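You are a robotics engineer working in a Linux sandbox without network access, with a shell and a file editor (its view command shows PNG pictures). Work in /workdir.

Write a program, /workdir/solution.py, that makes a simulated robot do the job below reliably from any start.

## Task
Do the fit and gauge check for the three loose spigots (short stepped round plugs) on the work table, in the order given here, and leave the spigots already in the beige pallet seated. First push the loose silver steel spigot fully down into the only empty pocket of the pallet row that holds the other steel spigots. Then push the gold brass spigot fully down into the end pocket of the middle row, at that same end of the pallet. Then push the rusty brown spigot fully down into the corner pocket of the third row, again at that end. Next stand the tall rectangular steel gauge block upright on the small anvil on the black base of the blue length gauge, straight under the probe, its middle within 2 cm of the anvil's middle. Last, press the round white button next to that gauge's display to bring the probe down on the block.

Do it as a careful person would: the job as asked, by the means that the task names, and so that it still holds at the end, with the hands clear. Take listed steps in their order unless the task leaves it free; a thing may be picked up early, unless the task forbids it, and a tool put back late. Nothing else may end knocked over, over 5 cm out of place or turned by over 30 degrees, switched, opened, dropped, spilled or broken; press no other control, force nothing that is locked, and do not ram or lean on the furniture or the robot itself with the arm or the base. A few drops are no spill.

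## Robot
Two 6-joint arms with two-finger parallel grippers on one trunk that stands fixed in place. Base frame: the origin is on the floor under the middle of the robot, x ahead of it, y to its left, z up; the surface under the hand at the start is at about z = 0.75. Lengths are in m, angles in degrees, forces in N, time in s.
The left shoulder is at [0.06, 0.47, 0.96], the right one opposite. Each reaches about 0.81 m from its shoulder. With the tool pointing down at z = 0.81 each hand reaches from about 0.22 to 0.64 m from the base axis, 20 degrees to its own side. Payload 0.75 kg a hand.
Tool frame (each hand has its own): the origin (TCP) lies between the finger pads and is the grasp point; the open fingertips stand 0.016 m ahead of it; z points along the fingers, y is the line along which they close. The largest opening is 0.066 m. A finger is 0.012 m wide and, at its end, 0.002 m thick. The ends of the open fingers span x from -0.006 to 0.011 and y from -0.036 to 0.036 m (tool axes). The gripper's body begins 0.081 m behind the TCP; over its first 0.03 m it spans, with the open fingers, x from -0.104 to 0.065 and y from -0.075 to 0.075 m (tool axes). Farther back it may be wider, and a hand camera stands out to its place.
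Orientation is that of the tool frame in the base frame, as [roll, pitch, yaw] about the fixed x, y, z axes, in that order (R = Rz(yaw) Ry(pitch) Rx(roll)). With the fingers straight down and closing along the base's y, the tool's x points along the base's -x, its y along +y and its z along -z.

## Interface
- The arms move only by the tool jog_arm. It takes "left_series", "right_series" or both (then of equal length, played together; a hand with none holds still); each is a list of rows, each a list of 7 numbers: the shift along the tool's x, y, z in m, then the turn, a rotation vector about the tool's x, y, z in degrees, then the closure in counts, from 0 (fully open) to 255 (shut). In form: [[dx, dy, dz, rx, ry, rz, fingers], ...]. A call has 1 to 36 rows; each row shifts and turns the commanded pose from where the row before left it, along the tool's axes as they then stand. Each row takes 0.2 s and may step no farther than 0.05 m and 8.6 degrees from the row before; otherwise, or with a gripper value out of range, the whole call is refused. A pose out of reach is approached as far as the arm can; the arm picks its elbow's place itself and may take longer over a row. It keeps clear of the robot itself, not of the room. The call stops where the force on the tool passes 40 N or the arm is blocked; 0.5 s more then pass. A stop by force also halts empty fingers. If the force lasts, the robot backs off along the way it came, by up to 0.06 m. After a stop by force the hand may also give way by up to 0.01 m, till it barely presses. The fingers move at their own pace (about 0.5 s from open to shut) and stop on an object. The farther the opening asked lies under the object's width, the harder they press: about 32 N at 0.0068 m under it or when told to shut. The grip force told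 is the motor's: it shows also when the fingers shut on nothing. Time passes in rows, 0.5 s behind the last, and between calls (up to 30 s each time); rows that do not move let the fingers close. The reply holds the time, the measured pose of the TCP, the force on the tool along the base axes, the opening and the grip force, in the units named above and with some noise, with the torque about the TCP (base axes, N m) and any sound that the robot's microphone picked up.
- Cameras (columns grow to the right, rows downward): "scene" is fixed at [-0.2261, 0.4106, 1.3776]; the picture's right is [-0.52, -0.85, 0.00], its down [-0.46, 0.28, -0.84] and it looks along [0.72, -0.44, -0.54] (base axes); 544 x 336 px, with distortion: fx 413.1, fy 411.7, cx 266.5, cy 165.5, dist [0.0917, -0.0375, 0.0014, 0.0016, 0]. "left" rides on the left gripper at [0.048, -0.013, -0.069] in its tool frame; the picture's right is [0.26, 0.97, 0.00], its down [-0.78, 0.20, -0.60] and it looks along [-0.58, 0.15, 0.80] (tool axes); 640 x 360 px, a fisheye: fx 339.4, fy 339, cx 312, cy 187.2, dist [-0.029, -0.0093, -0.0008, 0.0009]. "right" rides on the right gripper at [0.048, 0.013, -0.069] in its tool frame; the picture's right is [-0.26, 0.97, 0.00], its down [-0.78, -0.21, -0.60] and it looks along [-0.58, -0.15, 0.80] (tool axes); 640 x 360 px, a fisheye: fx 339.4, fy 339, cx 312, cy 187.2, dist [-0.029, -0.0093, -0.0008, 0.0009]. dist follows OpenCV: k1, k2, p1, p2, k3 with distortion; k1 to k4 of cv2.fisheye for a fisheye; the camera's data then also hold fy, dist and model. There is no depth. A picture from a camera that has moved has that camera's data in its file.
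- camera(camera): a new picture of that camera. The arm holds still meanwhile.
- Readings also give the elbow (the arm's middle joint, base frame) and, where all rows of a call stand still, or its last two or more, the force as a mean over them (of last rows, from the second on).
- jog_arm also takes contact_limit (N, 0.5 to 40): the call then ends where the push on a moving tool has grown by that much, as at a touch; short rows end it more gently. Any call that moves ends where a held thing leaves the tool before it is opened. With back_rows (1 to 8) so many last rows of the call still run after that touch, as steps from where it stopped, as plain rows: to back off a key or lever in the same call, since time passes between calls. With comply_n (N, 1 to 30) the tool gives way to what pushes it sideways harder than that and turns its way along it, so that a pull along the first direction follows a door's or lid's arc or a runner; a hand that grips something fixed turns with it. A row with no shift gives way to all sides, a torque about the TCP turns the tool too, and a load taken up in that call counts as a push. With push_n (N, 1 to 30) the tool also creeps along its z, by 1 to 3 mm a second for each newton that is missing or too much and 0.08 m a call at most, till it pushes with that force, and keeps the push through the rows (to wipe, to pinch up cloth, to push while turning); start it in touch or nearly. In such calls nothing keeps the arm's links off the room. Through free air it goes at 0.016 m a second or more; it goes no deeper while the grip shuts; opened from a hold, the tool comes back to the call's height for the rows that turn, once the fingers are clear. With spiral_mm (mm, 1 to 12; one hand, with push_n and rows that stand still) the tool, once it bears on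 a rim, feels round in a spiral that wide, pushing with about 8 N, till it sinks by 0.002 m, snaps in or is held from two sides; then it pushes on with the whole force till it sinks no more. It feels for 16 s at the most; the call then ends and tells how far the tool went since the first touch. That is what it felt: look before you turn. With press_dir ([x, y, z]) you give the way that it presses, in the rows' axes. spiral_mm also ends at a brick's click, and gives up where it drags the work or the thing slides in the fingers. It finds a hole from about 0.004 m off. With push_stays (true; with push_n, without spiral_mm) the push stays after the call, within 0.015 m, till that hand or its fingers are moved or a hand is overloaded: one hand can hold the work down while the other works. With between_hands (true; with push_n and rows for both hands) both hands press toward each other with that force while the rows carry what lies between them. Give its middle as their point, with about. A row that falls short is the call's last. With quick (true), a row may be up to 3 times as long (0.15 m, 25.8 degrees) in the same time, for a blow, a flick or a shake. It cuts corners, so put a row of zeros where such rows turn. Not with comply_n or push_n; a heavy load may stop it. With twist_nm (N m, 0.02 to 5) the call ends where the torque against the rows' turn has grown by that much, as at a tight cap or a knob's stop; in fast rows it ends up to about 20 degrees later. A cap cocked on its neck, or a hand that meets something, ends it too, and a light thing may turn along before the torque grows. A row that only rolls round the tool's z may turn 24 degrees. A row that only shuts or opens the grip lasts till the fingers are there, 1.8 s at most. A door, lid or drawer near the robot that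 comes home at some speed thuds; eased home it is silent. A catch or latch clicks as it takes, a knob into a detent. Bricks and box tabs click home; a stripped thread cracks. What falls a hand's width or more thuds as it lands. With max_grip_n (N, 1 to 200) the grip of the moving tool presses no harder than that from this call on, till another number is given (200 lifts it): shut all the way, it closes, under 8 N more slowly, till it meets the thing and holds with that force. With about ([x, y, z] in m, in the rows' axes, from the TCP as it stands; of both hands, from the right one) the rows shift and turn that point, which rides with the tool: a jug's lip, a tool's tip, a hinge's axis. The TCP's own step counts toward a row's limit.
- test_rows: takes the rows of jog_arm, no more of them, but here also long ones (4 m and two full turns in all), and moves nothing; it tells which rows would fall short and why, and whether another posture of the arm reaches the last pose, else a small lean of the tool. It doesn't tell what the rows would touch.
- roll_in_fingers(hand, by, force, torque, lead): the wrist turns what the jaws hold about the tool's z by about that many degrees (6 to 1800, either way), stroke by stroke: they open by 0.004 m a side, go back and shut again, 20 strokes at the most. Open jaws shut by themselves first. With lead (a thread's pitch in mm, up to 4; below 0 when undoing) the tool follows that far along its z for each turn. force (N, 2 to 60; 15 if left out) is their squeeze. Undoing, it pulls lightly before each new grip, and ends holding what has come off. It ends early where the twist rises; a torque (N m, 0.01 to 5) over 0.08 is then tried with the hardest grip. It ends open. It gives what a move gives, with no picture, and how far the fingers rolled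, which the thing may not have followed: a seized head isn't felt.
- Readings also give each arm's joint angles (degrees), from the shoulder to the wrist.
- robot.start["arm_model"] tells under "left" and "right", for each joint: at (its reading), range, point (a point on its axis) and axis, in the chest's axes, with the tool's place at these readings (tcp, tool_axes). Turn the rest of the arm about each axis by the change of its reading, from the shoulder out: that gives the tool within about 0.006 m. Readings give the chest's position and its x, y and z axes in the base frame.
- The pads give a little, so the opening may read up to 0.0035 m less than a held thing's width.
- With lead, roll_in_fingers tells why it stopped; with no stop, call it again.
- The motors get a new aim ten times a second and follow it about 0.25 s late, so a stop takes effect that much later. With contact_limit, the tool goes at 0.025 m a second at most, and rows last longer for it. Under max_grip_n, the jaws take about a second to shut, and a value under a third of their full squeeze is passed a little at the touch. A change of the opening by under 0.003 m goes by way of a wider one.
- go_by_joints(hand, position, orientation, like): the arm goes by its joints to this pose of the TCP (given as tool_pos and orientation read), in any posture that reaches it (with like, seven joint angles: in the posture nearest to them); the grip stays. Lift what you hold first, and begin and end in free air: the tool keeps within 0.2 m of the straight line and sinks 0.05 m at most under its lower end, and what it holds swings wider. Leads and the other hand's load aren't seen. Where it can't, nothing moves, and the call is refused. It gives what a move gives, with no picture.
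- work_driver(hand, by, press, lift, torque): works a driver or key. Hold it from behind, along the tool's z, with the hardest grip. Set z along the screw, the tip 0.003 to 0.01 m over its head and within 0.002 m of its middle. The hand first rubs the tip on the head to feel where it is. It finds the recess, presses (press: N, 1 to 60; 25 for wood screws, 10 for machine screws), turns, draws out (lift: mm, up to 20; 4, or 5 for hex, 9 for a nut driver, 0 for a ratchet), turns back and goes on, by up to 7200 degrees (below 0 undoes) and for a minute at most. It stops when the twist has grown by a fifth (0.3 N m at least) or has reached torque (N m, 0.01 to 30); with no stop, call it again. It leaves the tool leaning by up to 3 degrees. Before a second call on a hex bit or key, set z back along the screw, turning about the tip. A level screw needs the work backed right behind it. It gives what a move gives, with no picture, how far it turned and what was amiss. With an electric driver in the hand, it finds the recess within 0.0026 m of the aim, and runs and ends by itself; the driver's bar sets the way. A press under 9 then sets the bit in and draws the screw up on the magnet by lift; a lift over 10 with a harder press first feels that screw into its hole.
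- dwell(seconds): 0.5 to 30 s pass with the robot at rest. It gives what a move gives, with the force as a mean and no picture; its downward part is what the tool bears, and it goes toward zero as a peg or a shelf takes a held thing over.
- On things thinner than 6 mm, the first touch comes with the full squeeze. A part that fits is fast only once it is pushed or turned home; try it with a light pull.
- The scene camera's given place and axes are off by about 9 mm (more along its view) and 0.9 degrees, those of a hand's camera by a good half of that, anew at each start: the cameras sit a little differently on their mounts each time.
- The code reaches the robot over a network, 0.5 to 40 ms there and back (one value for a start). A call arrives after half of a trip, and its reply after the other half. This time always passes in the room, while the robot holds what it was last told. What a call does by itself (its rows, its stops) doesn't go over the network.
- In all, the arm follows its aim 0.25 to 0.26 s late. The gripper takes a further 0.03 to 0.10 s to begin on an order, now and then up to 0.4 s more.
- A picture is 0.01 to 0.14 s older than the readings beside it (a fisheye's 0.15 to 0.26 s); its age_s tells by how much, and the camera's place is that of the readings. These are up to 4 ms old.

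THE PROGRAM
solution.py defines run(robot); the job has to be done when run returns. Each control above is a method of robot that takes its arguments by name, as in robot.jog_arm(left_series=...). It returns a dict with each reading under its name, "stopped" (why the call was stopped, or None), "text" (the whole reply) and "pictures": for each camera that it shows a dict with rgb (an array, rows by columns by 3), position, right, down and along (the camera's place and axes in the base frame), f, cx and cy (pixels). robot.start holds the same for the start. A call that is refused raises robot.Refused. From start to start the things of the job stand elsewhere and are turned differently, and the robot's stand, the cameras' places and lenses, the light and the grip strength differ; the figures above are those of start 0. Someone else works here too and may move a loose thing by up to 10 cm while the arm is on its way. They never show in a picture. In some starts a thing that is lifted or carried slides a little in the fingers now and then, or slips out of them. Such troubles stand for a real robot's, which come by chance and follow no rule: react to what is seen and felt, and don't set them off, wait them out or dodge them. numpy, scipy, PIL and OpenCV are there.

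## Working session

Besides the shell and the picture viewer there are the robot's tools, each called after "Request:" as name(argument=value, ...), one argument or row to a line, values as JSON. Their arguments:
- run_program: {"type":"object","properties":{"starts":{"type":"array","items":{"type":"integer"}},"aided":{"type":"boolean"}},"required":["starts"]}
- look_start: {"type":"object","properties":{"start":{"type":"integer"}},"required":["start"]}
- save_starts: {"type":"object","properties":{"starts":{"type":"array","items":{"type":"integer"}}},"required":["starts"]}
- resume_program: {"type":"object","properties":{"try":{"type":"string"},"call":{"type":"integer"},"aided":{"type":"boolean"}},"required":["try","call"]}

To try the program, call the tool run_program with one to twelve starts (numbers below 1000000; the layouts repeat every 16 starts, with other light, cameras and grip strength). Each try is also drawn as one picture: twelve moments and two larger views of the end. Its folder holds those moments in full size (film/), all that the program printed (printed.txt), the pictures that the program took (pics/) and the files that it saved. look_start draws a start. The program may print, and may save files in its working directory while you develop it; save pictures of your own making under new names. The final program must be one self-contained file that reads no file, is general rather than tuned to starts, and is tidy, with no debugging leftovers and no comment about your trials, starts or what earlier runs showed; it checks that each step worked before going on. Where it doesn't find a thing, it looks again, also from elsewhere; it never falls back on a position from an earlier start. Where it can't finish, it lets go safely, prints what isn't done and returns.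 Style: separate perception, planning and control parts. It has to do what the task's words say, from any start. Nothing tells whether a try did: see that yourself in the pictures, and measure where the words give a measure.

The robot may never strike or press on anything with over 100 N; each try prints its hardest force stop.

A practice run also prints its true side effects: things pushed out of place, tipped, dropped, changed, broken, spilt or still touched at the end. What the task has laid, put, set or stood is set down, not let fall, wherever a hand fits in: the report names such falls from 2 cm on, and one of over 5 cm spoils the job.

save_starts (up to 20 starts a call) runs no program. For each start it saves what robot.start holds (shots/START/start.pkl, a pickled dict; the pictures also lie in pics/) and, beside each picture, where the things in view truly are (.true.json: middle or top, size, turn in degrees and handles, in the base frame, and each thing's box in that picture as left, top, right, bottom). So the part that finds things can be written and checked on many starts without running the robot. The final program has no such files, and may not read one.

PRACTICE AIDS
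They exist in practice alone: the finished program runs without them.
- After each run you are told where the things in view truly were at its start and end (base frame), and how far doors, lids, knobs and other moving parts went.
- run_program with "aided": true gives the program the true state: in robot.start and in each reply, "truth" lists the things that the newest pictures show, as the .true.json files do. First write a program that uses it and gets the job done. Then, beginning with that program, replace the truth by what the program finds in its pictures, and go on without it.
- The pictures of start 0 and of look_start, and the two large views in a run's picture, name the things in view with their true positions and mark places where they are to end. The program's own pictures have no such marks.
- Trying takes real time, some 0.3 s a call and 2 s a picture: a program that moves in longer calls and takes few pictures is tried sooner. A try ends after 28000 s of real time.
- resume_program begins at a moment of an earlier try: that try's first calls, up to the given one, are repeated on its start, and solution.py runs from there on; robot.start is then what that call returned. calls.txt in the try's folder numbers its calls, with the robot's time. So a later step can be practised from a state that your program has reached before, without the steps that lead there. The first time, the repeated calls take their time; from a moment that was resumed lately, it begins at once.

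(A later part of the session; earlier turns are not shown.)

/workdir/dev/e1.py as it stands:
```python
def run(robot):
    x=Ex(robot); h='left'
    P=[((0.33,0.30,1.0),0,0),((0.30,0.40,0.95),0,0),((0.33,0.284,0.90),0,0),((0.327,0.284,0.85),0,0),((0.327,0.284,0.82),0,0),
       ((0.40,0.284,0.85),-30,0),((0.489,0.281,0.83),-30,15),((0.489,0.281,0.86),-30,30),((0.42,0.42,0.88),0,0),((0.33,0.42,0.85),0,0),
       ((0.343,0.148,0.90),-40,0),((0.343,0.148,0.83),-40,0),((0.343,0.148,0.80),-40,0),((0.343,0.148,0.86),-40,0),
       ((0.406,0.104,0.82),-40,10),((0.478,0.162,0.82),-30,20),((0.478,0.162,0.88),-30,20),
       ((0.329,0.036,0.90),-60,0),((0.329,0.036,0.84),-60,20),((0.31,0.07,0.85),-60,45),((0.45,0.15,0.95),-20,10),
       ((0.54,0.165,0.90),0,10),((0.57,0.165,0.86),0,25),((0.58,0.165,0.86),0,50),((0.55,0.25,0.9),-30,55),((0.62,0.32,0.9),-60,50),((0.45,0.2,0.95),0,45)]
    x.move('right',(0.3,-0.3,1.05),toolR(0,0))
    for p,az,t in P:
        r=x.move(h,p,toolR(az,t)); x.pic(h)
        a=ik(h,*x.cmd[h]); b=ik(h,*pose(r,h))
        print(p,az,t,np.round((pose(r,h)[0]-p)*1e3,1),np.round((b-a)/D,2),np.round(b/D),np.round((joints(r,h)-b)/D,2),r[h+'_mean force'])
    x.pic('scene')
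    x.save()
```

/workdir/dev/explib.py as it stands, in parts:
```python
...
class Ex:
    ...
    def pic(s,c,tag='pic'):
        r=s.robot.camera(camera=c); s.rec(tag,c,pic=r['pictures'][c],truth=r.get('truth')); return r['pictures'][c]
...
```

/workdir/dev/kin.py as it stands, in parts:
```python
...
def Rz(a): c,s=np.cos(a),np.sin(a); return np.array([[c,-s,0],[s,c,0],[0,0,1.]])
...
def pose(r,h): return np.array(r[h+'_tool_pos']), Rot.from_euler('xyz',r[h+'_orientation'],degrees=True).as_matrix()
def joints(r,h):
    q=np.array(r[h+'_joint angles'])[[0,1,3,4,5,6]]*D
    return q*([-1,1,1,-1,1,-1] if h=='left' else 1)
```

```bash
cd /workdir; head -9 runs/003_start0/printed.txt | cut -c1-200; tail -4 runs/003_start0/calls.txt; ls runs/003_start0/pics | wc -l; cd dev; sed -i "s/r\[h+'_mean force'\]/r.get(h+'_mean force') or r['text'][-900:]/" e1.py; cat kin.py explib.py e1.py > ../solution.py
```

```text
(0.33, 0.3, 1.0) 0 0 [ 1.  -0.6 -2.7] [ 0.07  1.04 -0.61 -0.11  0.68  0.2 ] [-32.  -5. 108.  -0.  78. -32.] [ 0.02  0.06 -0.07  0.01 -0.   -0.  ] [12.54, -6.72, 4.48]
(0.3, 0.4, 0.95) 0 0 [ 1.5 -1.2  0.2] [-0.02  1.   -0.95 -0.2   0.93  0.15] [-16. -15. 128.  -0.  68. -16.] [-0.02  0.11 -0.05 -0.    0.05  0.01] [12.33, -4.82, 2.43]
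(0.33, 0.284, 0.9) 0 0 [-3.5  1.3  0.3] [-0.09 -0.33  0.36 -0.14  0.5  -0.01] [-35.   2. 120.  -0.  59. -35.] [ 0.05  0.05  0.01 -0.06 -0.08  0.08] [-10.26, 7.53, -0.33]
(0.327, 0.284, 0.85) 0 0 [ 0.8 -1.8  4.6] [-0.13 -0.58 -0.34 -0.1   0.49 -0.07] [-35.   7. 123.  -0.  49. -35.] [-0.    0.15 -0.06 -0.1   0.03  0.13] [3.55, -0.73, 6.67]
(0.327, 0.284, 0.82) 0 0 [ 0.5 -1.3  5.2] [-0.09 -0.82 -0.15 -0.11  0.55 -0.01] [-35.  11. 125.  -0.  43. -35.] [-0.05  0.12 -0.07  0.01 -0.03  0.07] [3.16, -2.29, 6.32]
(0.4, 0.284, 0.85) -30 0 [-5.3 -0.7  2.1] [-0.42 -0.68  0.59 -0.12  0.49 -0.35] [-29.  17. 110.  -0.  54.   1.] [ 0.    0.08 -0.12 -0.08  0.04  0.14] [-11.3, 5.77, 1.26]
(0.489, 0.281, 0.83) -30 15 [-4.1 -1.1  1.3] [-0.33 -0.28 -0.02  0.1   1.2  -0.5 ] [-23.  25. 103.  -3.  39.   9.] [-0.07  0.16 -0.18  0.08  0.07 -0.03] [-14.17, 5.53, 2.64]
(0.489, 0.281, 0.86) -30 30 [ -3.   -0.3 -12. ] [-0.22  1.65 -0.61  0.96  1.13 -1.12] [-22.  18. 114. -11.  21.  17.] [-0.08  0.12 -0.12  0.19  0.02 -0.12] [15.07, -7.09, -4.8]
(0.42, 0.42, 0.88) 0 0 [-6.6 -2.3 -9.2] [-0.23  1.21  0.39 -0.59  0.56  0.39] [ -8.  11. 113.  -1.  57.  -8.] [ 0.04  0.11 -0.06 -0.01 -0.01  0.01] [-1.56, -0.05, -9.52]
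38 34.4 s jog_arm
39 34.4 s camera
40 35.8 s jog_arm
41 35.8 s camera
46
```

Request:
run_program(
  starts=[0],
  aided=true,
)

```text
start 0: the program ran to its end; ended at 49 s after 56 calls; force stops 0; side effects: none; picture: runs/004_start0/film.png
truly, at the start (base frame, m): steel spigot middle [0.478, 0.162, 0.765], turned 145.0 degrees; fifth front pallet pocket top [0.327, 0.284, 0.767], turned -91.0 degrees; brass spigot middle [0.343, 0.148, 0.765], turned -75.0 degrees; fifth middle pallet pocket top [0.395, 0.283, 0.767], turned -91.0 degrees; rusty spigot middle [0.406, 0.104, 0.765], turned -72.0 degrees; fifth back pallet pocket top [0.489, 0.281, 0.767], turned -91.0 degrees; gauge block middle [0.329, 0.036, 0.775], turned -71.0 degrees; gauge anvil top [0.7, 0.165, 0.785], turned -90.0 degrees; white measure button middle [0.606, 0.13, 0.776], slid to -0.0 (shut 0.0, open 0.004); steel spigot middle [0.326, 0.356, 0.783], turned -89.0 degrees; steel spigot middle [0.331, 0.428, 0.783], turned -91.0 degrees; parts pallet middle [0.43, 0.426, 0.765], turned -91.0 degrees; steel spigot middle [0.333, 0.499, 0.783], turned -91.0 degrees; red stop button middle [0.615, -0.05, 0.814], slid to -0.0 (shut 0.0, open 0.004); green wheel button middle [0.615, 0.005, 0.814], slid to -0.0 (shut 0.0, open 0.004); gauge probe middle [0.7, 0.165, 0.975], slid to 0.0 (shut 0.0, open 0.11)
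truly, at the end (base frame, m): steel spigot middle [0.478, 0.162, 0.765], turned 145.0 degrees; fifth front pallet pocket top [0.327, 0.284, 0.767], turned -91.0 degrees; brass spigot middle [0.343, 0.148, 0.765], turned -75.0 degrees; fifth middle pallet pocket top [0.395, 0.283, 0.767], turned -91.0 degrees; rusty spigot middle [0.406, 0.104, 0.765], turned -72.0 degrees; fifth back pallet pocket top [0.489, 0.281, 0.767], turned -91.0 degrees; gauge block middle [0.329, 0.036, 0.775], turned -71.0 degrees; gauge anvil top [0.7, 0.165, 0.785], turned -90.0 degrees; white measure button middle [0.606, 0.13, 0.776], slid to -0.0 (shut 0.0, open 0.004); green wheel button middle [0.615, 0.005, 0.814], slid to -0.0 (shut 0.0, open 0.004); red stop button middle [0.615, -0.05, 0.814], slid to -0.0 (shut 0.0, open 0.004); blue cycle button middle [0.615, -0.105, 0.814], slid to -0.0 (shut 0.0, open 0.004); gauge probe middle [0.7, 0.165, 0.975], slid to 0.0 (shut 0.0, open 0.11); yellow reset button middle [0.674, -0.105, 0.814], slid to -0.0 (shut 0.0, open 0.004); hatch switch middle [0.615, -0.175, 0.822], turned to 0.0 degrees (shut 0.0, open 90.0); third table drawer middle [0.42, 0.026, 0.63], slid to 0.0 (shut 0.0, open 0.34)
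truly, parts that move: white measure button slides from 0 (shut) to 4 (open) mm: -0 at the start, -0 to -0 on the way, -0 at the end; red stop button slides from 0 (shut) to 4 (open) mm: -0 at the start, -0 to -0 on the way, -0 at the end; green wheel button slides from 0 (shut) to 4 (open) mm: -0 at the start, -0 to -0 on the way, -0 at the end; gauge probe slides from 0 (shut) to 110 (open) mm: 0 at the start, 0 to 0 on the way, 0 at the end; vice jaw slides from 0 (shut) to 80 (open) mm: 0 at the start, 0 to 0 on the way, 0 at the end; vice screw bar turns from 0 (shut) to 200 (open) degrees: 0 at the start, 0 to 0 on the way, 0 at the end; chuck switch turns from 0 (shut) to 90 (open) degrees: 0 at the start, 0 to 0 on the way, 0 at the end; second table drawer slides from 0 (shut) to 340 (open) mm: 0 at the start, 0 to 0 on the way, 0 at the end
, -17.03, -3.99]
(0.58, 0.165, 0.86) 0 50 [  1.9  -4.1 -28. ] [-0.78  5.42 -6.63 -9.09  5.38 12.06] [-41.  43.  81.  60.  37. -82.] [ 0.02  0.12 -0.16 -0.17  0.05  0.22] [16.55, -14.1, -7.68]
(0.55, 0.25, 0.9) -30 55 [  8.2 -19.  -19. ] [ -4.39   4.12  -6.78  39.08  11.97 -42.11] [-26.  24. 107.  78.   1. -76.] [-0.08  0.15 -0.13 -4.42  0.09  4.51] _pos: [0.5582, 0.231, 0.881]
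left_orientation: [176.3, 48.6, 150.5]
left_ft_force: [13.5, -8.3, -8.6]
left_torque: [0.15, 0.03, 0.36]
left_finger_gap: 0.0661
left_gripper_force: 0.0
left_joint angles: [26.1, 24.0, 0.0, 107.1, -73.9, 1.2, 71.5]
left_elbow: [0.218, 0.393, 1.2101]
left hand out of reach, approached as far as the arm can: row 5 (row 5: the arm can't take that pose from this posture; short by 0.01 m and 3.0 degrees)
right_tool_pos: [0.2996, -0.3012, 1.0523]
right_orientation: [-179.8, -0.5, -180.0]
right_ft_force: [2.9, 2.6, -0.2]
right_torque: [-0.02, 0.0, -0.04]
right_finger_gap: 0.0661
right_gripper_force: 0.1
right_joint angles: [35.0, -12.1, 0.0, 104.8, 0.2, 87.9, 34.9]
right_elbow: [0.0559, -0.473, 1.2658]
left joints allow a turn about the tool's z of: [340.0, -190.0]
chest position: [0.0001, -0.0, 0.9601]
chest axes: [[1.0, 0.0, 0.0], [0.0, 1.0, 0.0], [0.0, 0.0, 1.0]]
(0.62, 0.32, 0.9) -60 50 [-62.2 -89.  -19.2] [ -23.96  -10.94   23.41  132.87  -47.28 -165.32] [-26.  24. 107.  73.   1. -70.] [ 0.01  0.07 -0.06  1.38  0.04 -1.36] pos: [0.5578, 0.231, 0.8808]
left_orientation: [176.3, 48.5, 150.4]
left_ft_force: [12.5, -9.0, -10.2]
left_torque: [0.2, 0.04, 0.37]
left_finger_gap: 0.0661
left_gripper_force: 0.0
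left_joint angles: [26.0, 23.9, 0.0, 107.2, -73.9, 1.1, 71.5]
left_elbow: [0.218, 0.393, 1.2101]
left hand out of reach, approached as far as the arm can: row 1 (row 1: the arm can't take that pose from this posture; short by 0.02 m and 6.0 degrees)
right_tool_pos: [0.2995, -0.3012, 1.0523]
right_orientation: [-179.8, -0.5, -180.0]
right_ft_force: [3.2, 2.5, -1.4]
right_torque: [0.03, 0.01, -0.03]
right_finger_gap: 0.0661
right_gripper_force: 0.0
right_joint angles: [35.0, -12.1, 0.0, 104.8, 0.2, 87.9, 34.9]
right_elbow: [0.0559, -0.473, 1.2658]
left joints allow a turn about the tool's z of: [340.0, -180.0]
chest position: [0.0001, -0.0, 0.9601]
chest axes: [[1.0, 0.0, 0.0], [0.0, 1.0, 0.0], [0.0, 0.0, 1.0]]
(0.45, 0.2, 0.95) 0 45 [  29.5 -162.2  -15.7] [-12.58  55.13 -93.06  -7.53  58.51   0.1 ] [-60.  65.  18.  48.  98. -86.] [ 0.05  0.27 -0.48  0.05  0.13  0.2 ] [-9.97, 18.31, -0.15]
```

```bash
cd /workdir; cat > dev/mont.py <<'E'
import cv2,numpy as np,sys,glob,pickle
def montage(ims,cols,path,scale=1.0,labels=None):
    out=[]
    for i,im in enumerate(ims):
        im=np.ascontiguousarray(im)
        if scale!=1: im=cv2.resize(im,None,fx=scale,fy=scale,interpolation=cv2.INTER_AREA if scale<1 else cv2.INTER_CUBIC)
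        else: im=im.copy()
        cv2.putText(im,str(labels[i] if labels else i),(5,20),0,0.6,(0,0,255),2); out.append(im)
    H=max(o.shape[0] for o in out); W=max(o.shape[1] for o in out)
    out=[cv2.copyMakeBorder(o,0,H-o.shape[0],0,W-o.shape[1],0) for o in out]
    while len(out)%cols: out.append(np.zeros_like(out[0]))
    cv2.imwrite(path,np.vstack([np.hstack(out[i:i+cols]) for i in range(0,len(out),cols)]))
E
cd dev; python3 -c "
from mont import *
L=pickle.load(open('../runs/004_start0/log.pkl','rb'))
P=[l['pic']['rgb'][:,:,::-1] for l in L if 'pic' in l]
print(len(P))
ids=[1,2,3,4,6,11,12,14,15]
montage([P[i] for i in ids],3,'../v/a.png',labels=ids)
ids=[17,18,19,20,21,22,23,24,27]
montage([P[i] for i in ids],3,'../v/b.png',labels=ids)
"; grep -n "out of reach" ../runs/004_start0/printed.txt | cut -c1-250; grep "^(" ../runs/004_start0/printed.txt | tail -8 | cut -c1-200
```

```text
28
28:left hand out of reach, approached as far as the arm can: row 4 (row 4: the arm can't take that pose from this posture; short by 0.009 m and 5.0 degrees)
52:left hand out of reach, approached as far as the arm can: row 5 (row 5: the arm can't take that pose from this posture; short by 0.01 m and 3.0 degrees)
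72:left hand out of reach, approached as far as the arm can: row 1 (row 1: the arm can't take that pose from this posture; short by 0.02 m and 6.0 degrees)
(0.31, 0.07, 0.85) -60 45 [  1.  -6. -14.] [ -0.56   2.69  -5.64 -40.84  10.72  40.94] [-58.  20. 119. -25.   3.  27.] [ 0.1   0.09 -0.15 -0.75  0.14  0.89] os: [0.311, 0.064, 0.836]
(0.45, 0.15, 0.95) -20 10 [  4.  -16.5  -2.4] [ -1.67   6.79 -11.1    1.35   9.63  -0.7 ] [-42.  31.  66.   5.  78. -23.] [ 0.04  0.18 -0.14 -0.04  0.05  0.05] [-15.75, 14.1, -3.9]
(0.54, 0.165, 0.9) 0 10 [  3.5 -11.6  -5.1] [ -1.5    8.16 -14.36   1.93  11.47   0.07] [-36.  50.  43.   8.  84. -36.] [ 0.01  0.08 -0.01 -0.04 -0.05  0.11] [-24.26, 17.68, -3.81]
(0.57, 0.165, 0.86) 0 25 [  0.4  -4.6 -28.2] [-1.03  7.64 -9.9   0.36  9.58  1.84] [-37.  49.  59.  19.  60. -43.] [-0.04  0.22 -0.29 -0.04  0.17  0.07] [23.99, -17.03, -3.99]
(0.58, 0.165, 0.86) 0 50 [  1.9  -4.1 -28. ] [-0.78  5.42 -6.63 -9.09  5.38 12.06] [-41.  43.  81.  60.  37. -82.] [ 0.02  0.12 -0.16 -0.17  0.05  0.22] [16.55, -14.1, -7.68]
(0.55, 0.25, 0.9) -30 55 [  8.2 -19.  -19. ] [ -4.39   4.12  -6.78  39.08  11.97 -42.11] [-26.  24. 107.  78.   1. -76.] [-0.08  0.15 -0.13 -4.42  0.09  4.51] _pos: [0.5582, 0.231, 0.881]
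(0.62, 0.32, 0.9) -60 50 [-62.2 -89.  -19.2] [ -23.96  -10.94   23.41  132.87  -47.28 -165.32] [-26.  24. 107.  73.   1. -70.] [ 0.01  0.07 -0.06  1.38  0.04 -1.36] pos: [0.5578, 0.231, 0.8808]
(0.45, 0.2, 0.95) 0 45 [  29.5 -162.2  -15.7] [-12.58  55.13 -93.06  -7.53  58.51   0.1 ] [-60.  65.  18.  48.  98. -86.] [ 0.05  0.27 -0.48  0.05  0.13  0.2 ] [-9.97, 18.31, -0.15]
```

View /workdir/v/a.png

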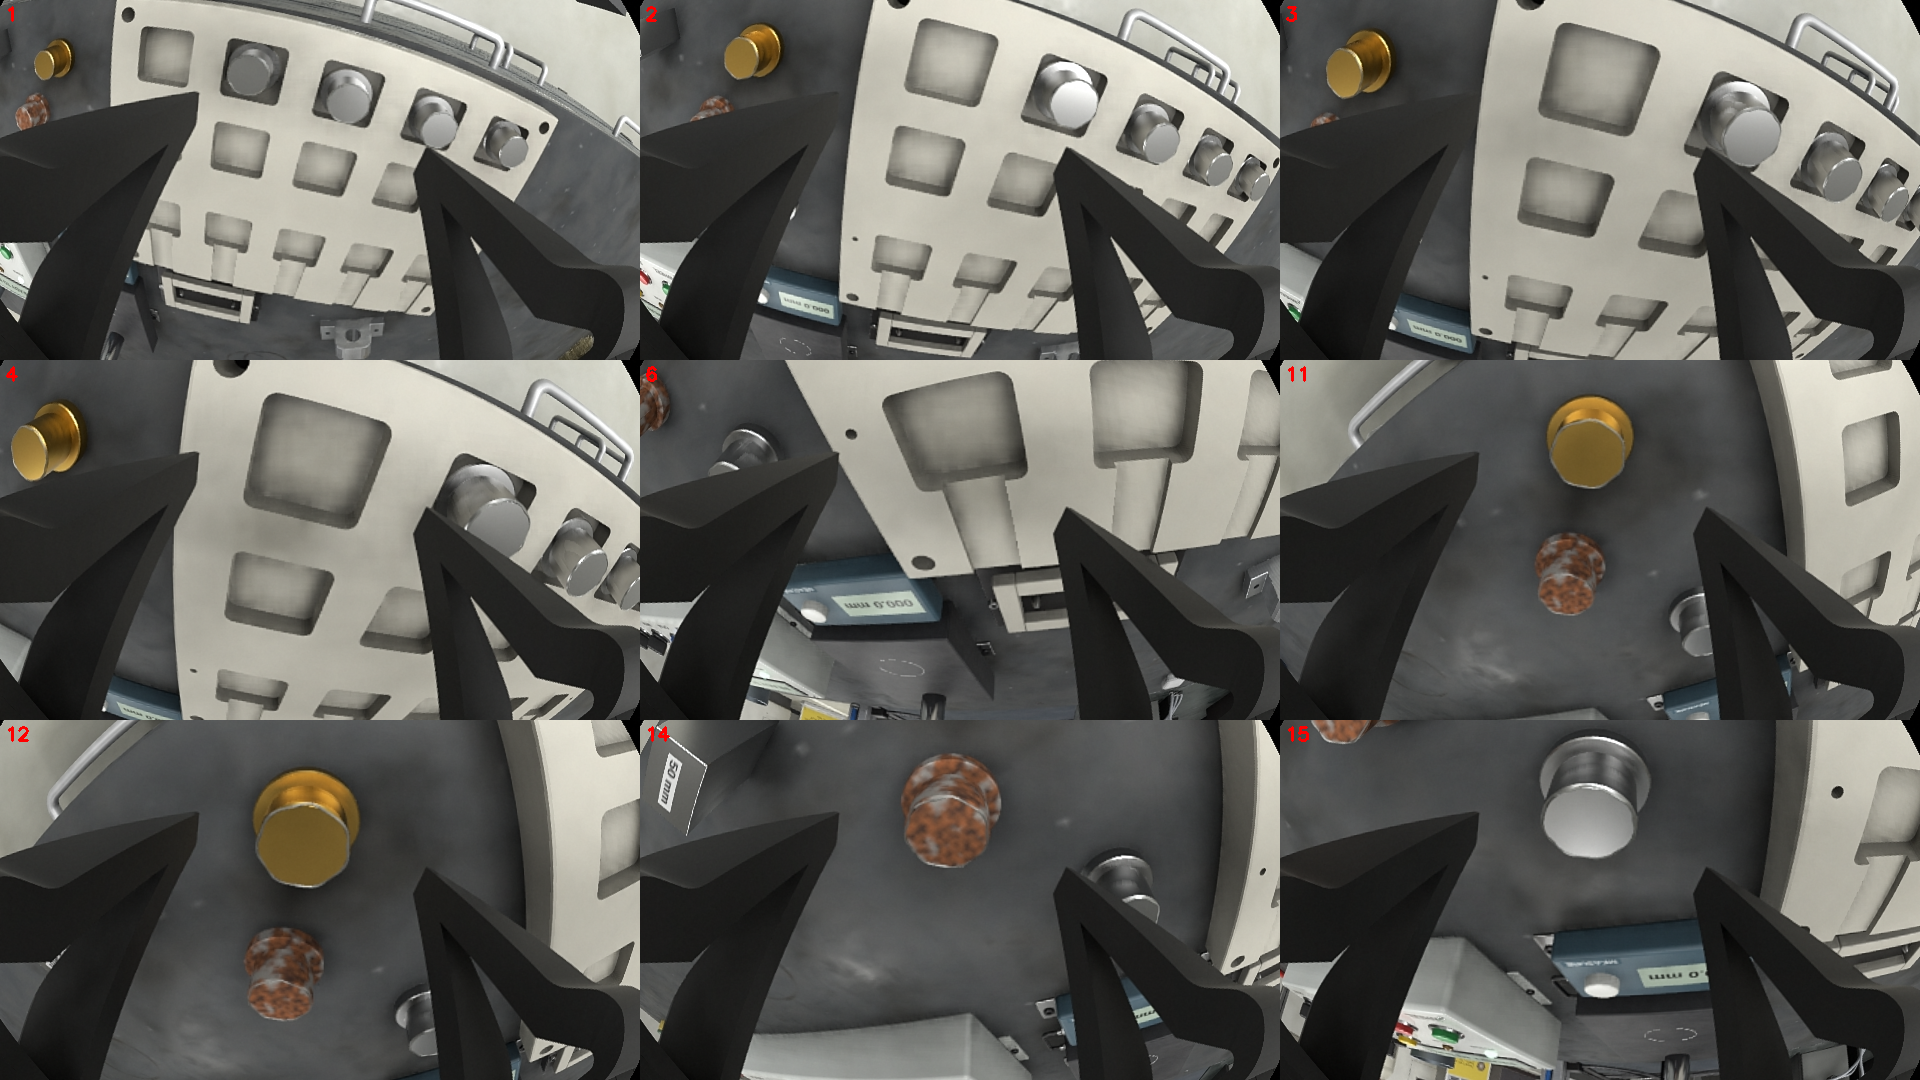

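View /workdir/v/b.png

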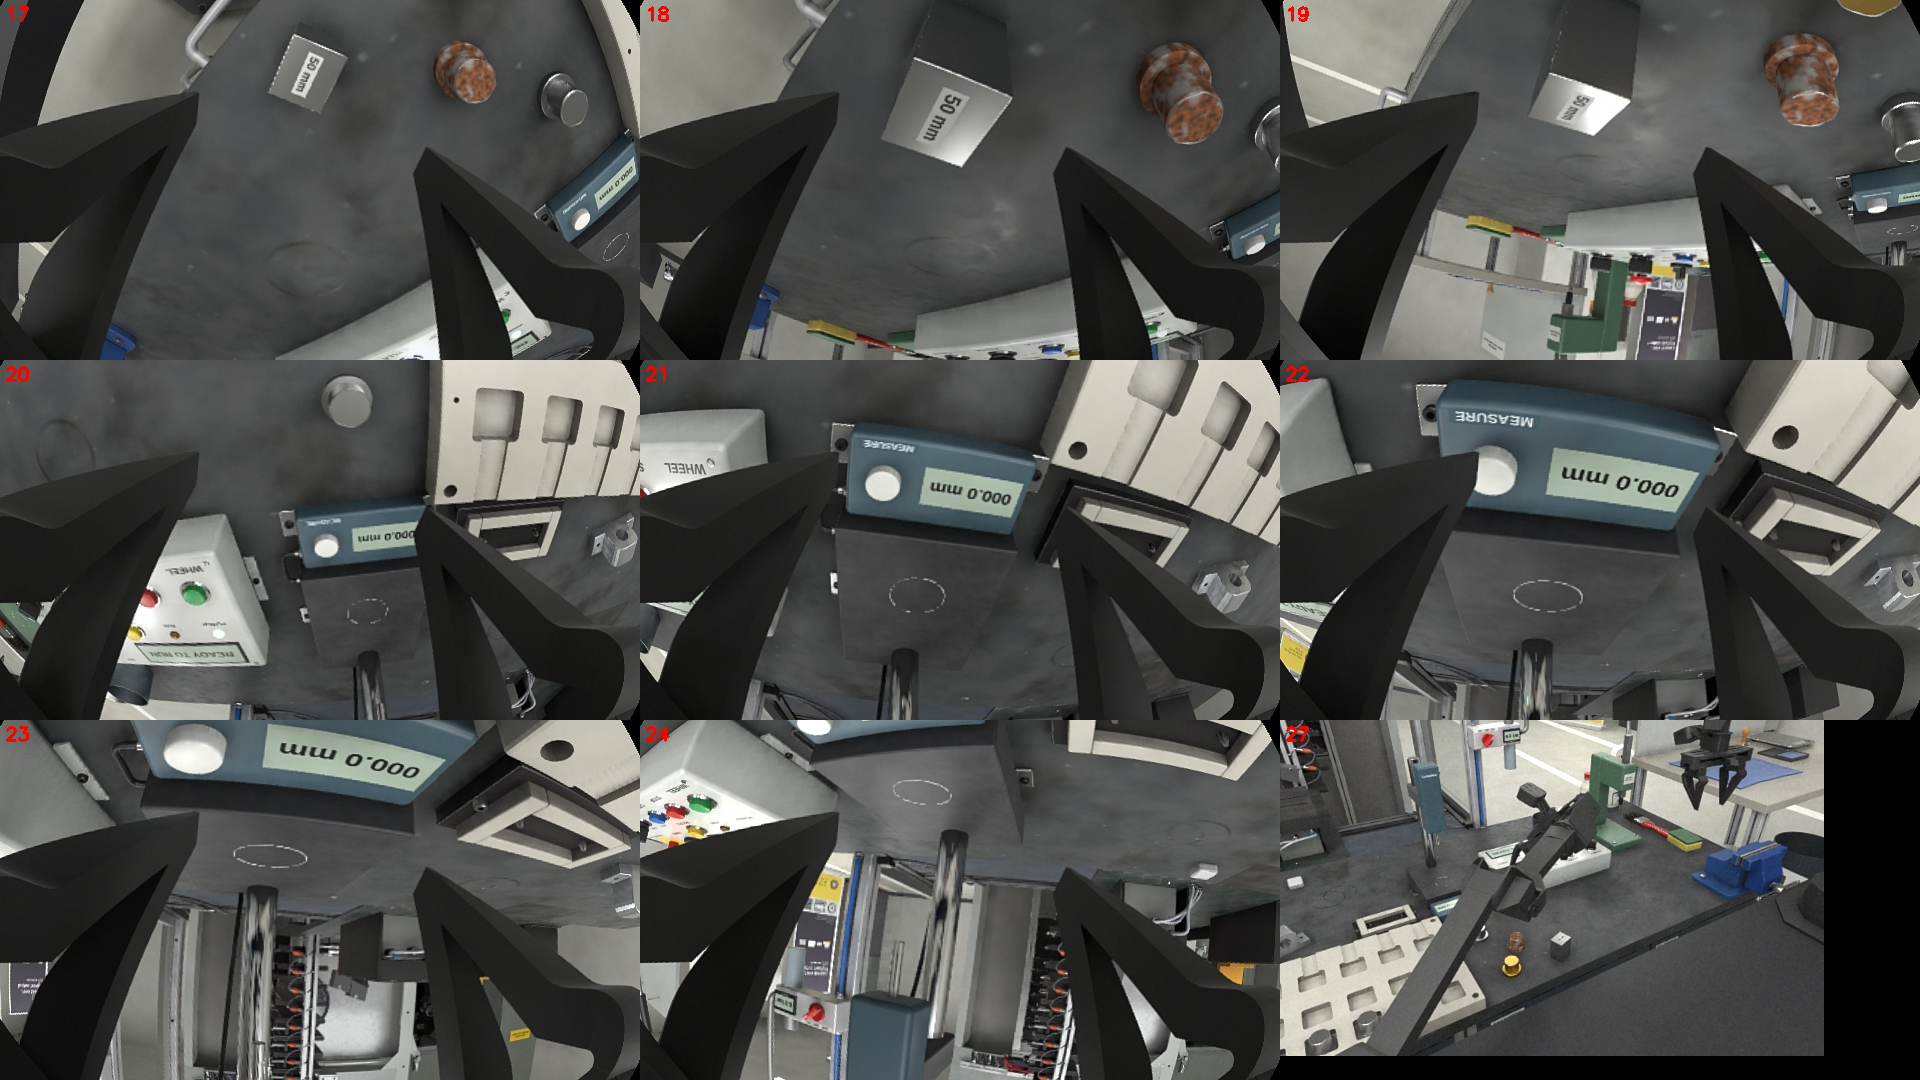

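```bash
cd /workdir/dev; cat > cam.py <<'E'
import numpy as np, cv2
from scipy.spatial.transform import Rotation as Rot
class Cam:
    def __init__(s,pic):
        s.rgb=pic['rgb']; s.p=np.array(pic['position'],float)
        M=np.array([pic['right'],pic['down'],pic['along']],float).T
        u,_,vt=np.linalg.svd(M); s.R=u@vt
        s.f=np.array([pic['f'],pic.get('fy',pic['f'])]); s.c=np.array([pic['cx'],pic['cy']]); s.k=np.array(pic['dist'],float); s.fish=pic['model']=='fisheye'
    def pix(s,X):
        X=np.asarray(X,float)
        if s.fish:
            r=np.hypot(X[...,0],X[...,1])+1e-12; t=np.arctan2(r,X[...,2]); t2=t*t; k=s.k
            td=t*(1+t2*(k[0]+t2*(k[1]+t2*(k[2]+t2*k[3]))))
            return X[...,:2]*(td/r)[...,None]*s.f+s.c
        z=np.maximum(X[...,2],1e-6); x=X[...,0]/z; y=X[...,1]/z; r2=np.minimum(x*x+y*y,1.5); k=s.k
        g=1+r2*(k[0]+r2*(k[1]+r2*k[4]))
        return np.stack([x*g+2*k[2]*x*y+k[3]*(r2+2*x*x),y*g+k[2]*(r2+2*y*y)+2*k[3]*x*y],-1)*s.f+s.c
    def proj(s,P,R=None,p=None):
        R=s.R if R is None else R; p=s.p if p is None else p
        return s.pix((np.asarray(P,float)-p)@R)
    def ray(s,uv):
        uv=np.asarray(uv,float); m=(uv-s.c)/s.f
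        if s.fish:
            td=np.linalg.norm(m,axis=-1)+1e-12; t=td.copy(); k=s.k
            for _ in range(8):
                t2=t*t; t=td/(1+t2*(k[0]+t2*(k[1]+t2*(k[2]+t2*k[3]))))
            return np.concatenate([m*(np.sin(t)/td)[...,None],np.cos(t)[...,None]],-1)
        X=np.concatenate([m,np.ones(m.shape[:-1]+(1,))],-1)
        for _ in range(8): X[...,:2]+=(uv-s.pix(X))/s.f
        return X/np.linalg.norm(X,axis=-1,keepdims=True)
    def hit(s,uv,z):
        d=s.ray(uv)@s.R.T; return s.p+d*((z-s.p[2])/d[...,2])[...,None]
    def top(s,x0,y0,nx,ny,res,z,yaw=0):
        j,i=np.meshgrid(np.arange(ny),np.arange(nx))
        a=(i-nx/2)*-res; b=(j-ny/2)*-res; c,sn=np.cos(yaw),np.sin(yaw)
        P=np.stack([x0+c*a-sn*b,y0+sn*a+c*b,0*a+z],-1)
        uv=s.proj(P).astype(np.float32)
        return cv2.remap(s.rgb,uv[...,0],uv[...,1],cv2.INTER_CUBIC)
E
python3 -c "
from mont import *
from cam import *
L=pickle.load(open('../runs/004_start0/log.pkl','rb'))
P=[l for l in L if 'pic' in l]
ims=[]
for i in [0,1,8]:
    c=Cam(P[i]['pic']); ims.append(c.top(0.43,0.426,700,900,0.0005,0.78,-np.pi/180)[:,:,::-1])
ims.append(cv2.resize(P[1]['pic']['rgb'][:,:,::-1],None,fx=1.4,fy=1.4))
montage(ims,2,'../v/a.png')
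print([t for t in P[1]['truth'] if 'box' in t][:3])
"
```

```text
[]
```

View /workdir/v/a.png

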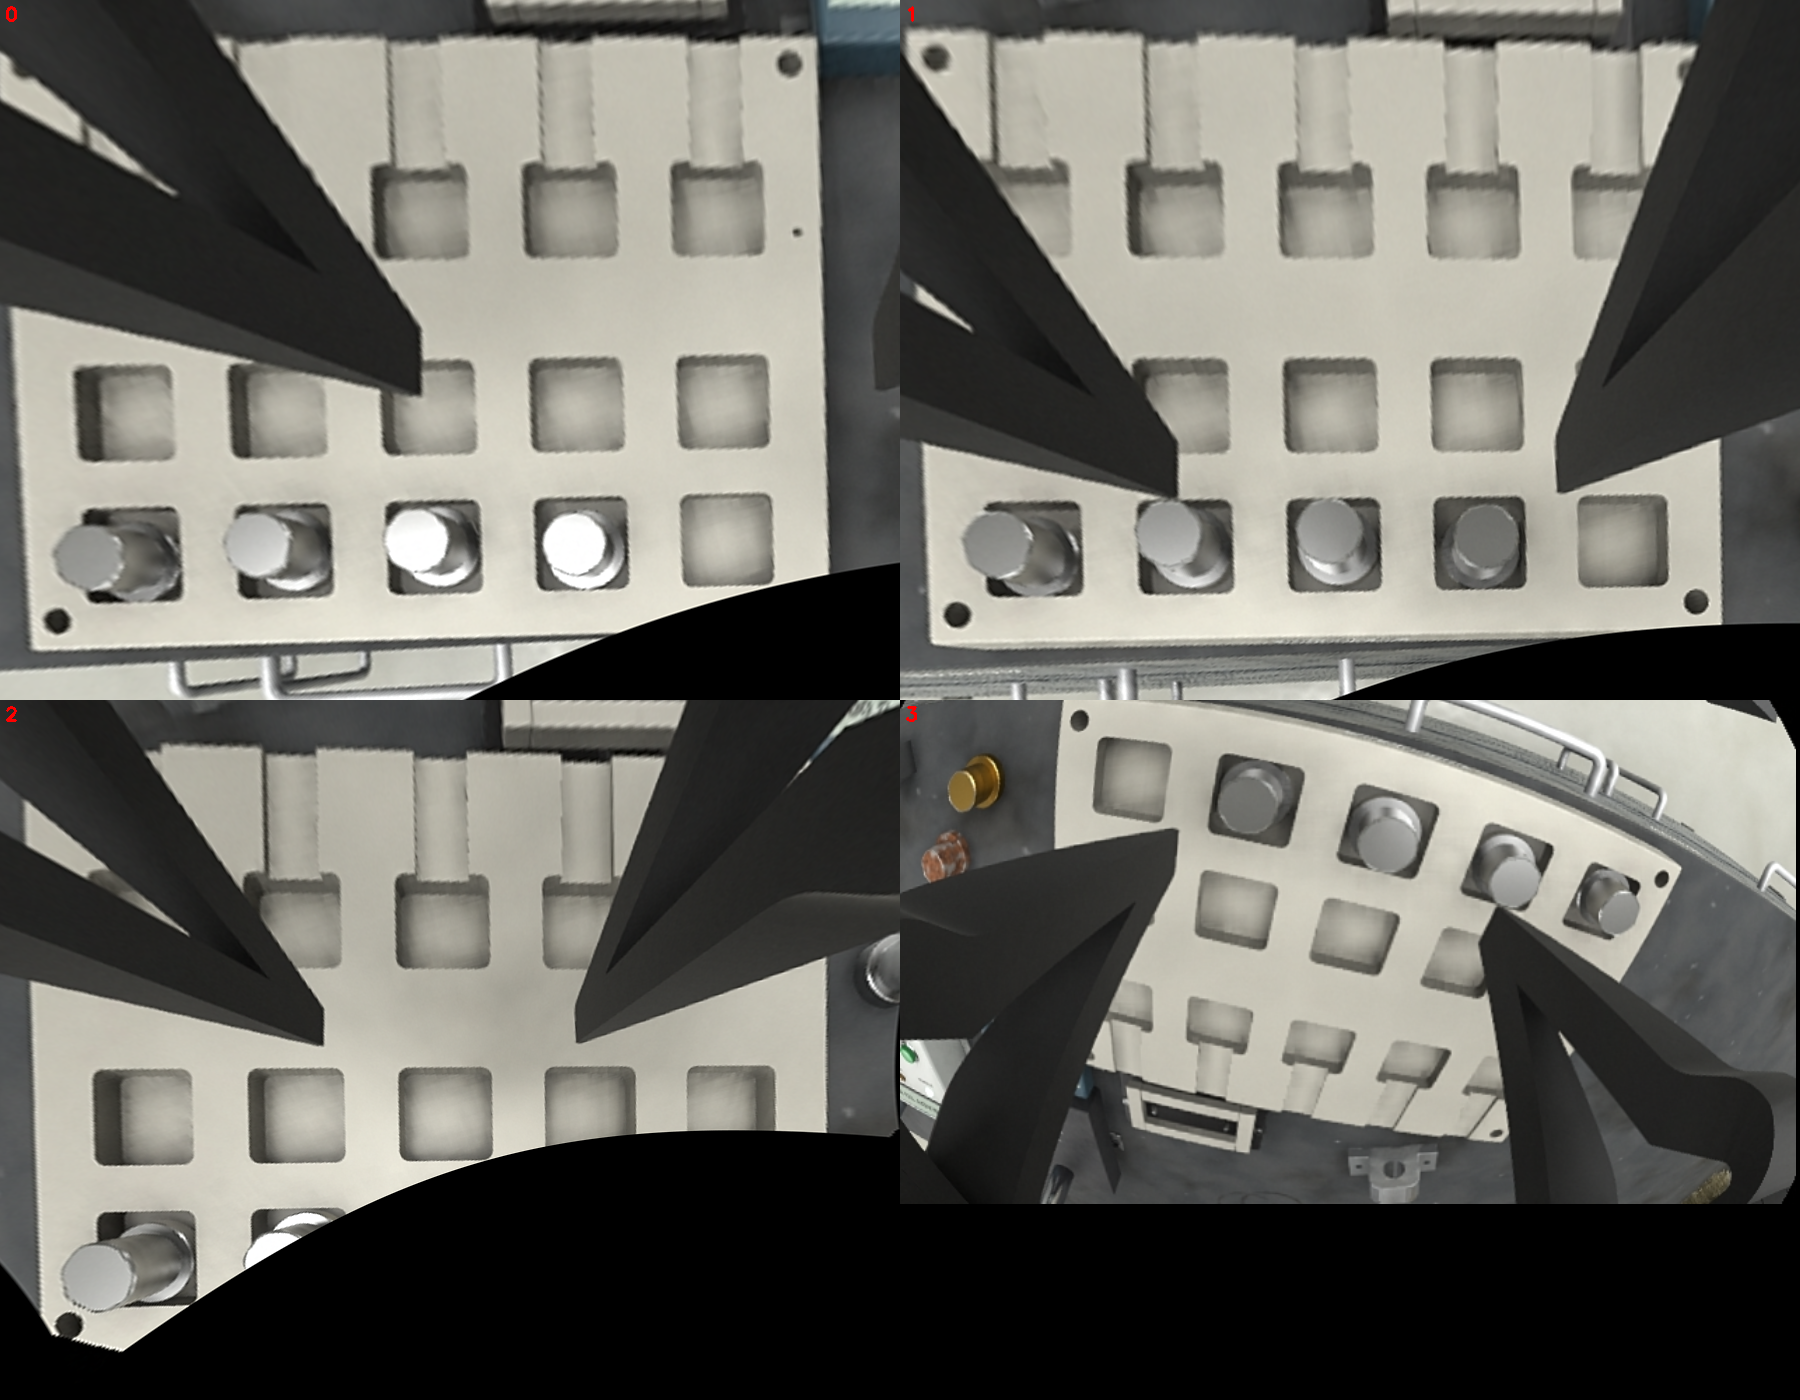

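```bash
cd /workdir/dev; cat > trk.py <<'E'
from cam import *
from kin import *
def rrect(cu,cv,hu,hv,r,step):
    P=[];N=[]
    for k,(a,b) in enumerate([(1,0),(0,1),(-1,0),(0,-1)]):
        n=np.array([a,b]); t=np.array([-b,a]); hn,ht=(hu,hv) if a else (hv,hu)
        m=max(2,int(2*(ht-r)/step))
        for s in (np.arange(m)+.5)/m*2-1: P.append(n*hn+t*s*(ht-r)); N.append(n)
        if r>0.002:
            d=(n+t)/2**.5; P.append(n*(hn-r)+t*(ht-r)+d*r); N.append(d)
    return np.array(P)+[cu,cv],np.array(N,float)
def pallet_model():
    P=[];N=[];G=[]
    for i,u in enumerate([-.1,-.032,.062]):
        for j in range(5):
            v=(j-2)*.072; p,n=rrect(u,v,.023,.023,.006,.005)
            if i==2:
                k=~((n[:,0]>.9)&(abs(p[:,1]-v)<.015)); p,n=p[k],n[k]
            P.append(p);N.append(n);G+= [i*5+j]*len(p)
    p,n=rrect(0,0,.145,.195,.003,.008); k=~((n[:,0]>.9)&(abs((p[:,1]+.036)%.072-.036)<.017)&(abs(p[:,1])<.17))
    P.append(p[k]);N.append(-n[k]);G+=[15]*k.sum()
    P=np.vstack(P);N=np.vstack(N)
    return np.c_[P,np.zeros(len(P))],np.c_[N,np.zeros(len(P))],np.array(G)
PM=pallet_model()
def samp(img,uv):
    sh=uv.shape[:-1]; u=uv.reshape(-1,sh[-1],2).astype(np.float32)
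    return cv2.remap(img,u[...,0],u[...,1],cv2.INTER_LINEAR,borderMode=cv2.BORDER_REPLICATE).reshape(sh+img.shape[2:])
def fit(c,R,p,model=PM,widths=(24,16,10,6,4,3,2.5,2.5),ret=False):
    P,N,G=model; T=np.cross([0,0,1.],N)
    g=cv2.GaussianBlur(c.rgb.astype(np.float32).mean(2),(0,0),0.7); H,W=g.shape
    R0,p0=R,p
    for w in widths:
        uv=c.proj(P,R,p); t=c.proj(P+1e-4*T,R,p)-uv; n=np.c_[-t[:,1],t[:,0]]; n/=np.linalg.norm(n,axis=1)[:,None]
        dn=c.proj(P+1e-4*N,R,p)-uv; n*=np.sign((n*dn).sum(1))[:,None]
        ok=(uv[:,0]>3)&(uv[:,0]<W-4)&(uv[:,1]>3)&(uv[:,1]<H-4)&(((P-p)@R)[:,2]>0.02)
        s=np.arange(-w-3,w+3.01,.5); pr=samp(g,uv[:,None]+s[None,:,None]*n[:,None])
        top=np.percentile(pr[ok],75)
        gr=pr[:,8:-4]-pr[:,4:-8]; ss=s[6:-6]; hi=pr[:,12:]; lo=pr[:,:-12]
        valid=(hi>.75*top)&((lo>.27*top)|(G[:,None]==15))
        sc=np.minimum(gr,.15*top+.2*gr)*valid*np.exp(-.5*(ss/w)**2)
        k=np.clip(sc.argmax(1),1,len(ss)-2); I=np.arange(len(k))
        a,b,d=gr[I,k-1],gr[I,k],gr[I,k+1]; off=ss[k]+.5*np.clip(.5*(a-d)/np.minimum(a-2*b+d,-1e-3),-1,1)
        ok&=(sc[I,k]>.03*top)
        tgt=(uv*n).sum(1)+off
        for it in range(4):
            X=(P-p)@R; u0=c.pix(X); e=tgt-(u0*n).sum(1)
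            Jx=np.stack([((c.pix(X+1e-5*v)-u0)*n).sum(1)/1e-5 for v in np.eye(3)],1)
            J=np.c_[-Jx,np.cross(Jx,X)]
            sg=max(.35,w/5); wt=ok/(1+(e/sg)**2)**2/sg**2
            pri=np.r_[[1/.02**2]*3,[1/.08**2]*3]; x0=np.r_[R.T@(p0-p),Rot.from_matrix(R.T@R0).as_rotvec()]
            A=J.T@(J*wt[:,None])+np.diag(pri); dx=np.linalg.solve(A,J.T@(wt*e)+pri*x0)
            p=p+R@dx[:3]; R=R@Rot.from_rotvec(dx[3:]).as_matrix()
    inl=ok&(abs(e)<1)
    return R,p,dict(n=inl.sum(),of=ok.sum(),rms=np.sqrt((e[inl]**2).mean()),cov=np.linalg.inv(A),e=e,ok=ok,uv=uv)
def draw(c,R,p,info,S=2):
    im=cv2.resize(c.rgb[:,:,::-1],None,fx=S,fy=S,interpolation=cv2.INTER_CUBIC)
    for (u,v),o,e in zip(c.proj(PM[0],R,p),info['ok'],info['e']):
        if abs(u)<2000 and abs(v)<2000: cv2.circle(im,(int(round((u+.5)*S-.5)),int(round((v+.5)*S-.5))),1,(0,255,0) if o and abs(e)<1 else (0,0,255) if o else (255,0,0),-1)
    return im
if __name__=='__main__':
    from mont import *
    L=pickle.load(open('../runs/004_start0/log.pkl','rb'))
    P=[l for l in L if 'pic' in l]
    Rp=Rz(-1*D); pp=np.array([.43,.426,.78]); ims=[]
    for i in range(22):
        c=Cam(P[i]['pic']); R,p,info=fit(c,Rp.T@c.R,Rp.T@(c.p-pp))
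        Rt=Rp@R; pt=Rp@p+pp; tp,tR=pose(P[i]['r'],'left'); dR=Rt@c.R.T
        a=joints(P[i]['r'],'left')
        print(i,info['n'],info['of'],round(info['rms'],2),'cam',np.round((pt-c.p)*1e3,1),'rot',np.round(Rz(a[0]).T@Rot.from_matrix(dR).as_rotvec()/D,2),'tcp',np.round(Rz(a[0]).T@(pt+dR@(tp-c.p)-tp)*1e3,1),np.round(a/D), np.round(np.sqrt(np.diag(info['cov']))[:3]*1e3,2))
        ims.append(draw(c,R,p,info))
    montage([ims[1],ims[4]],1,'../v/a.png')
E
python3 trk.py
```

```text
0 425 434 0.26 cam [1.7 3.6 0.1] rot [-2.06  0.35 -1.71] tcp [ 0.1  0.5 -1.3] [-32.  -5. 108.  -0.  78. -32.] [0.27 0.42 0.14]
1 376 393 0.31 cam [ 0.9  1.7 -1.1] rot [-1.92  0.36 -1.31] tcp [ 0.5 -1.4 -2.2] [-16. -15. 128.  -0.  68. -16.] [0.27 0.25 0.11]
2 374 391 0.29 cam [ 2.4  3.5 -0.5] rot [-1.8   0.4  -1.03] tcp [ 0.2  1.5 -1.8] [-35.   2. 120.  -0.  59. -34.] [0.14 0.2  0.1 ]
3 315 333 0.35 cam [ 2.9  3.6 -0.5] rot [-1.56  0.39 -0.74] tcp [ 0.3  2.3 -1.7] [-35.   7. 123.  -0.  49. -35.] [0.11 0.15 0.09]
4 243 273 0.34 cam [ 3.3  3.5 -0.5] rot [-1.44  0.47 -0.59] tcp [ 0.5  2.6 -1.7] [-35.  12. 125.  -0.  43. -35.] [0.1  0.12 0.08]
5 185 193 0.35 cam [ 3.2  3.5 -1.2] rot [-1.76  0.12 -0.9 ] tcp [ 1.2  1.7 -1.6] [-29.  17. 110.  -0.  54.   1.] [0.15 0.18 0.11]
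6 65 77 0.35 cam [ 3.7  4.7 -1.8] rot [-0.77 -0.24 -0.89] tcp [ 1.9  4.1 -1.6] [-23.  24. 103.  -3.  38.   9.] [0.23 0.22 0.12]
7 50 58 0.25 cam [ 3.1  4.9 -2.1] rot [ 0.1  -0.75 -0.36] tcp [ 1.5  5.3 -1.1] [-22.  18. 114. -11.  21.  17.] [0.32 0.36 0.28]
8 239 248 0.39 cam [ 1.1  3.6 -1.5] rot [-1.84  0.18 -0.93] tcp [ 0.7  0.7 -2.2] [ -8.  12. 114.  -0.  57.  -8.] [0.15 0.15 0.08]
9 293 306 0.36 cam [ 2.1  2.5 -1.6] rot [-1.57  0.49 -0.61] tcp [ 1.2  0.4 -2.5] [-11.   1. 134.  -0.  46. -10.] [0.13 0.13 0.06]
10 140 141 0.23 cam [ 4.4  3.  -0.6] rot [-1.87  0.24 -1.31] tcp [ 0.8  2.  -1.3] [-48.  19.  96.  -0.  66.  -9.] [0.28 0.5  0.63]
11 77 81 0.23 cam [5.8 2.2 0.4] rot [-1.81  0.45 -0.84] tcp [ 1.9  2.9 -0.5] [-48.  25. 100.  -0.  55.  -9.] [0.28 0.71 0.6 ]
12 60 61 0.27 cam [ 5.4  2.5 -0.9] rot [-1.53  0.24 -0.81] tcp [ 1.6  3.2 -1.6] [-48.  28. 100.  -0.  51.  -9.] [0.29 0.67 0.62]
13 102 102 0.29 cam [ 5.8  2.2 -0.1] rot [-2.    0.46 -0.88] tcp [ 1.9  2.7 -1. ] [-48.  24.  99.  -0.  59.  -9.] [0.24 0.49 0.5 ]
14 29 29 0.13 cam [ 3.   5.4 -1. ] rot [-1.1  -0.14 -1.44] tcp [-1.3  3.2 -1.2] [-47.  33.  90.   1.  48.  -8.] [2.54 4.41 3.33]
15 26 27 0.22 cam [4.9 4.9 0.4] rot [-0.83 -0.01 -0.76] tcp [1.2 5.2 0.1] [-38.  33.  94.   4.  35. -10.] [0.44 0.6  0.7 ]
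16 44 44 0.24 cam [ 2.7  5.2 -1.1] rot [-0.48 -0.19 -1.12] tcp [-0.5  4.1 -1. ] [-38.  28.  92.   4.  43. -10.] [0.4  0.85 0.81]
17 14 14 0.17 cam [-0.  -1.  -0.9] rot [-1.35  0.51 -1.67] tcp [ 0.5 -3.6 -1.5] [-58.  34.  70.   0.  76.   2.] [18.56 19.98 15.95]Traceback (most recent call last):
  File "/workdir/dev/trk.py", line 66, in <module>
    c=Cam(P[i]['pic']); R,p,info=fit(c,Rp.T@c.R,Rp.T@(c.p-pp))
                                 ~~~^^^^^^^^^^^^^^^^^^^^^^^^^^
  File "/workdir/dev/trk.py", line 37, in fit
    top=np.percentile(pr[ok],75)
    return _quantile_unchecked(
        a, q, axis, out, overwrite_input, method, keepdims, weights)
    return _ureduce(a,
                    func=_quantile_ureduce_func,
    ...<5 lines>...
                    overwrite_input=overwrite_input,
                    method=method)
    r = func(a, **kwargs)
    result = _quantile(arr,
                       quantiles=q,
    ...<2 lines>...
                       out=out,
                       weights=wgt)
    slices_having_nans = np.isnan(arr[-1, ...])
                                  ~~~^^^^^^^^^
IndexError: index -1 is out of bounds for axis 0 with size 0
```

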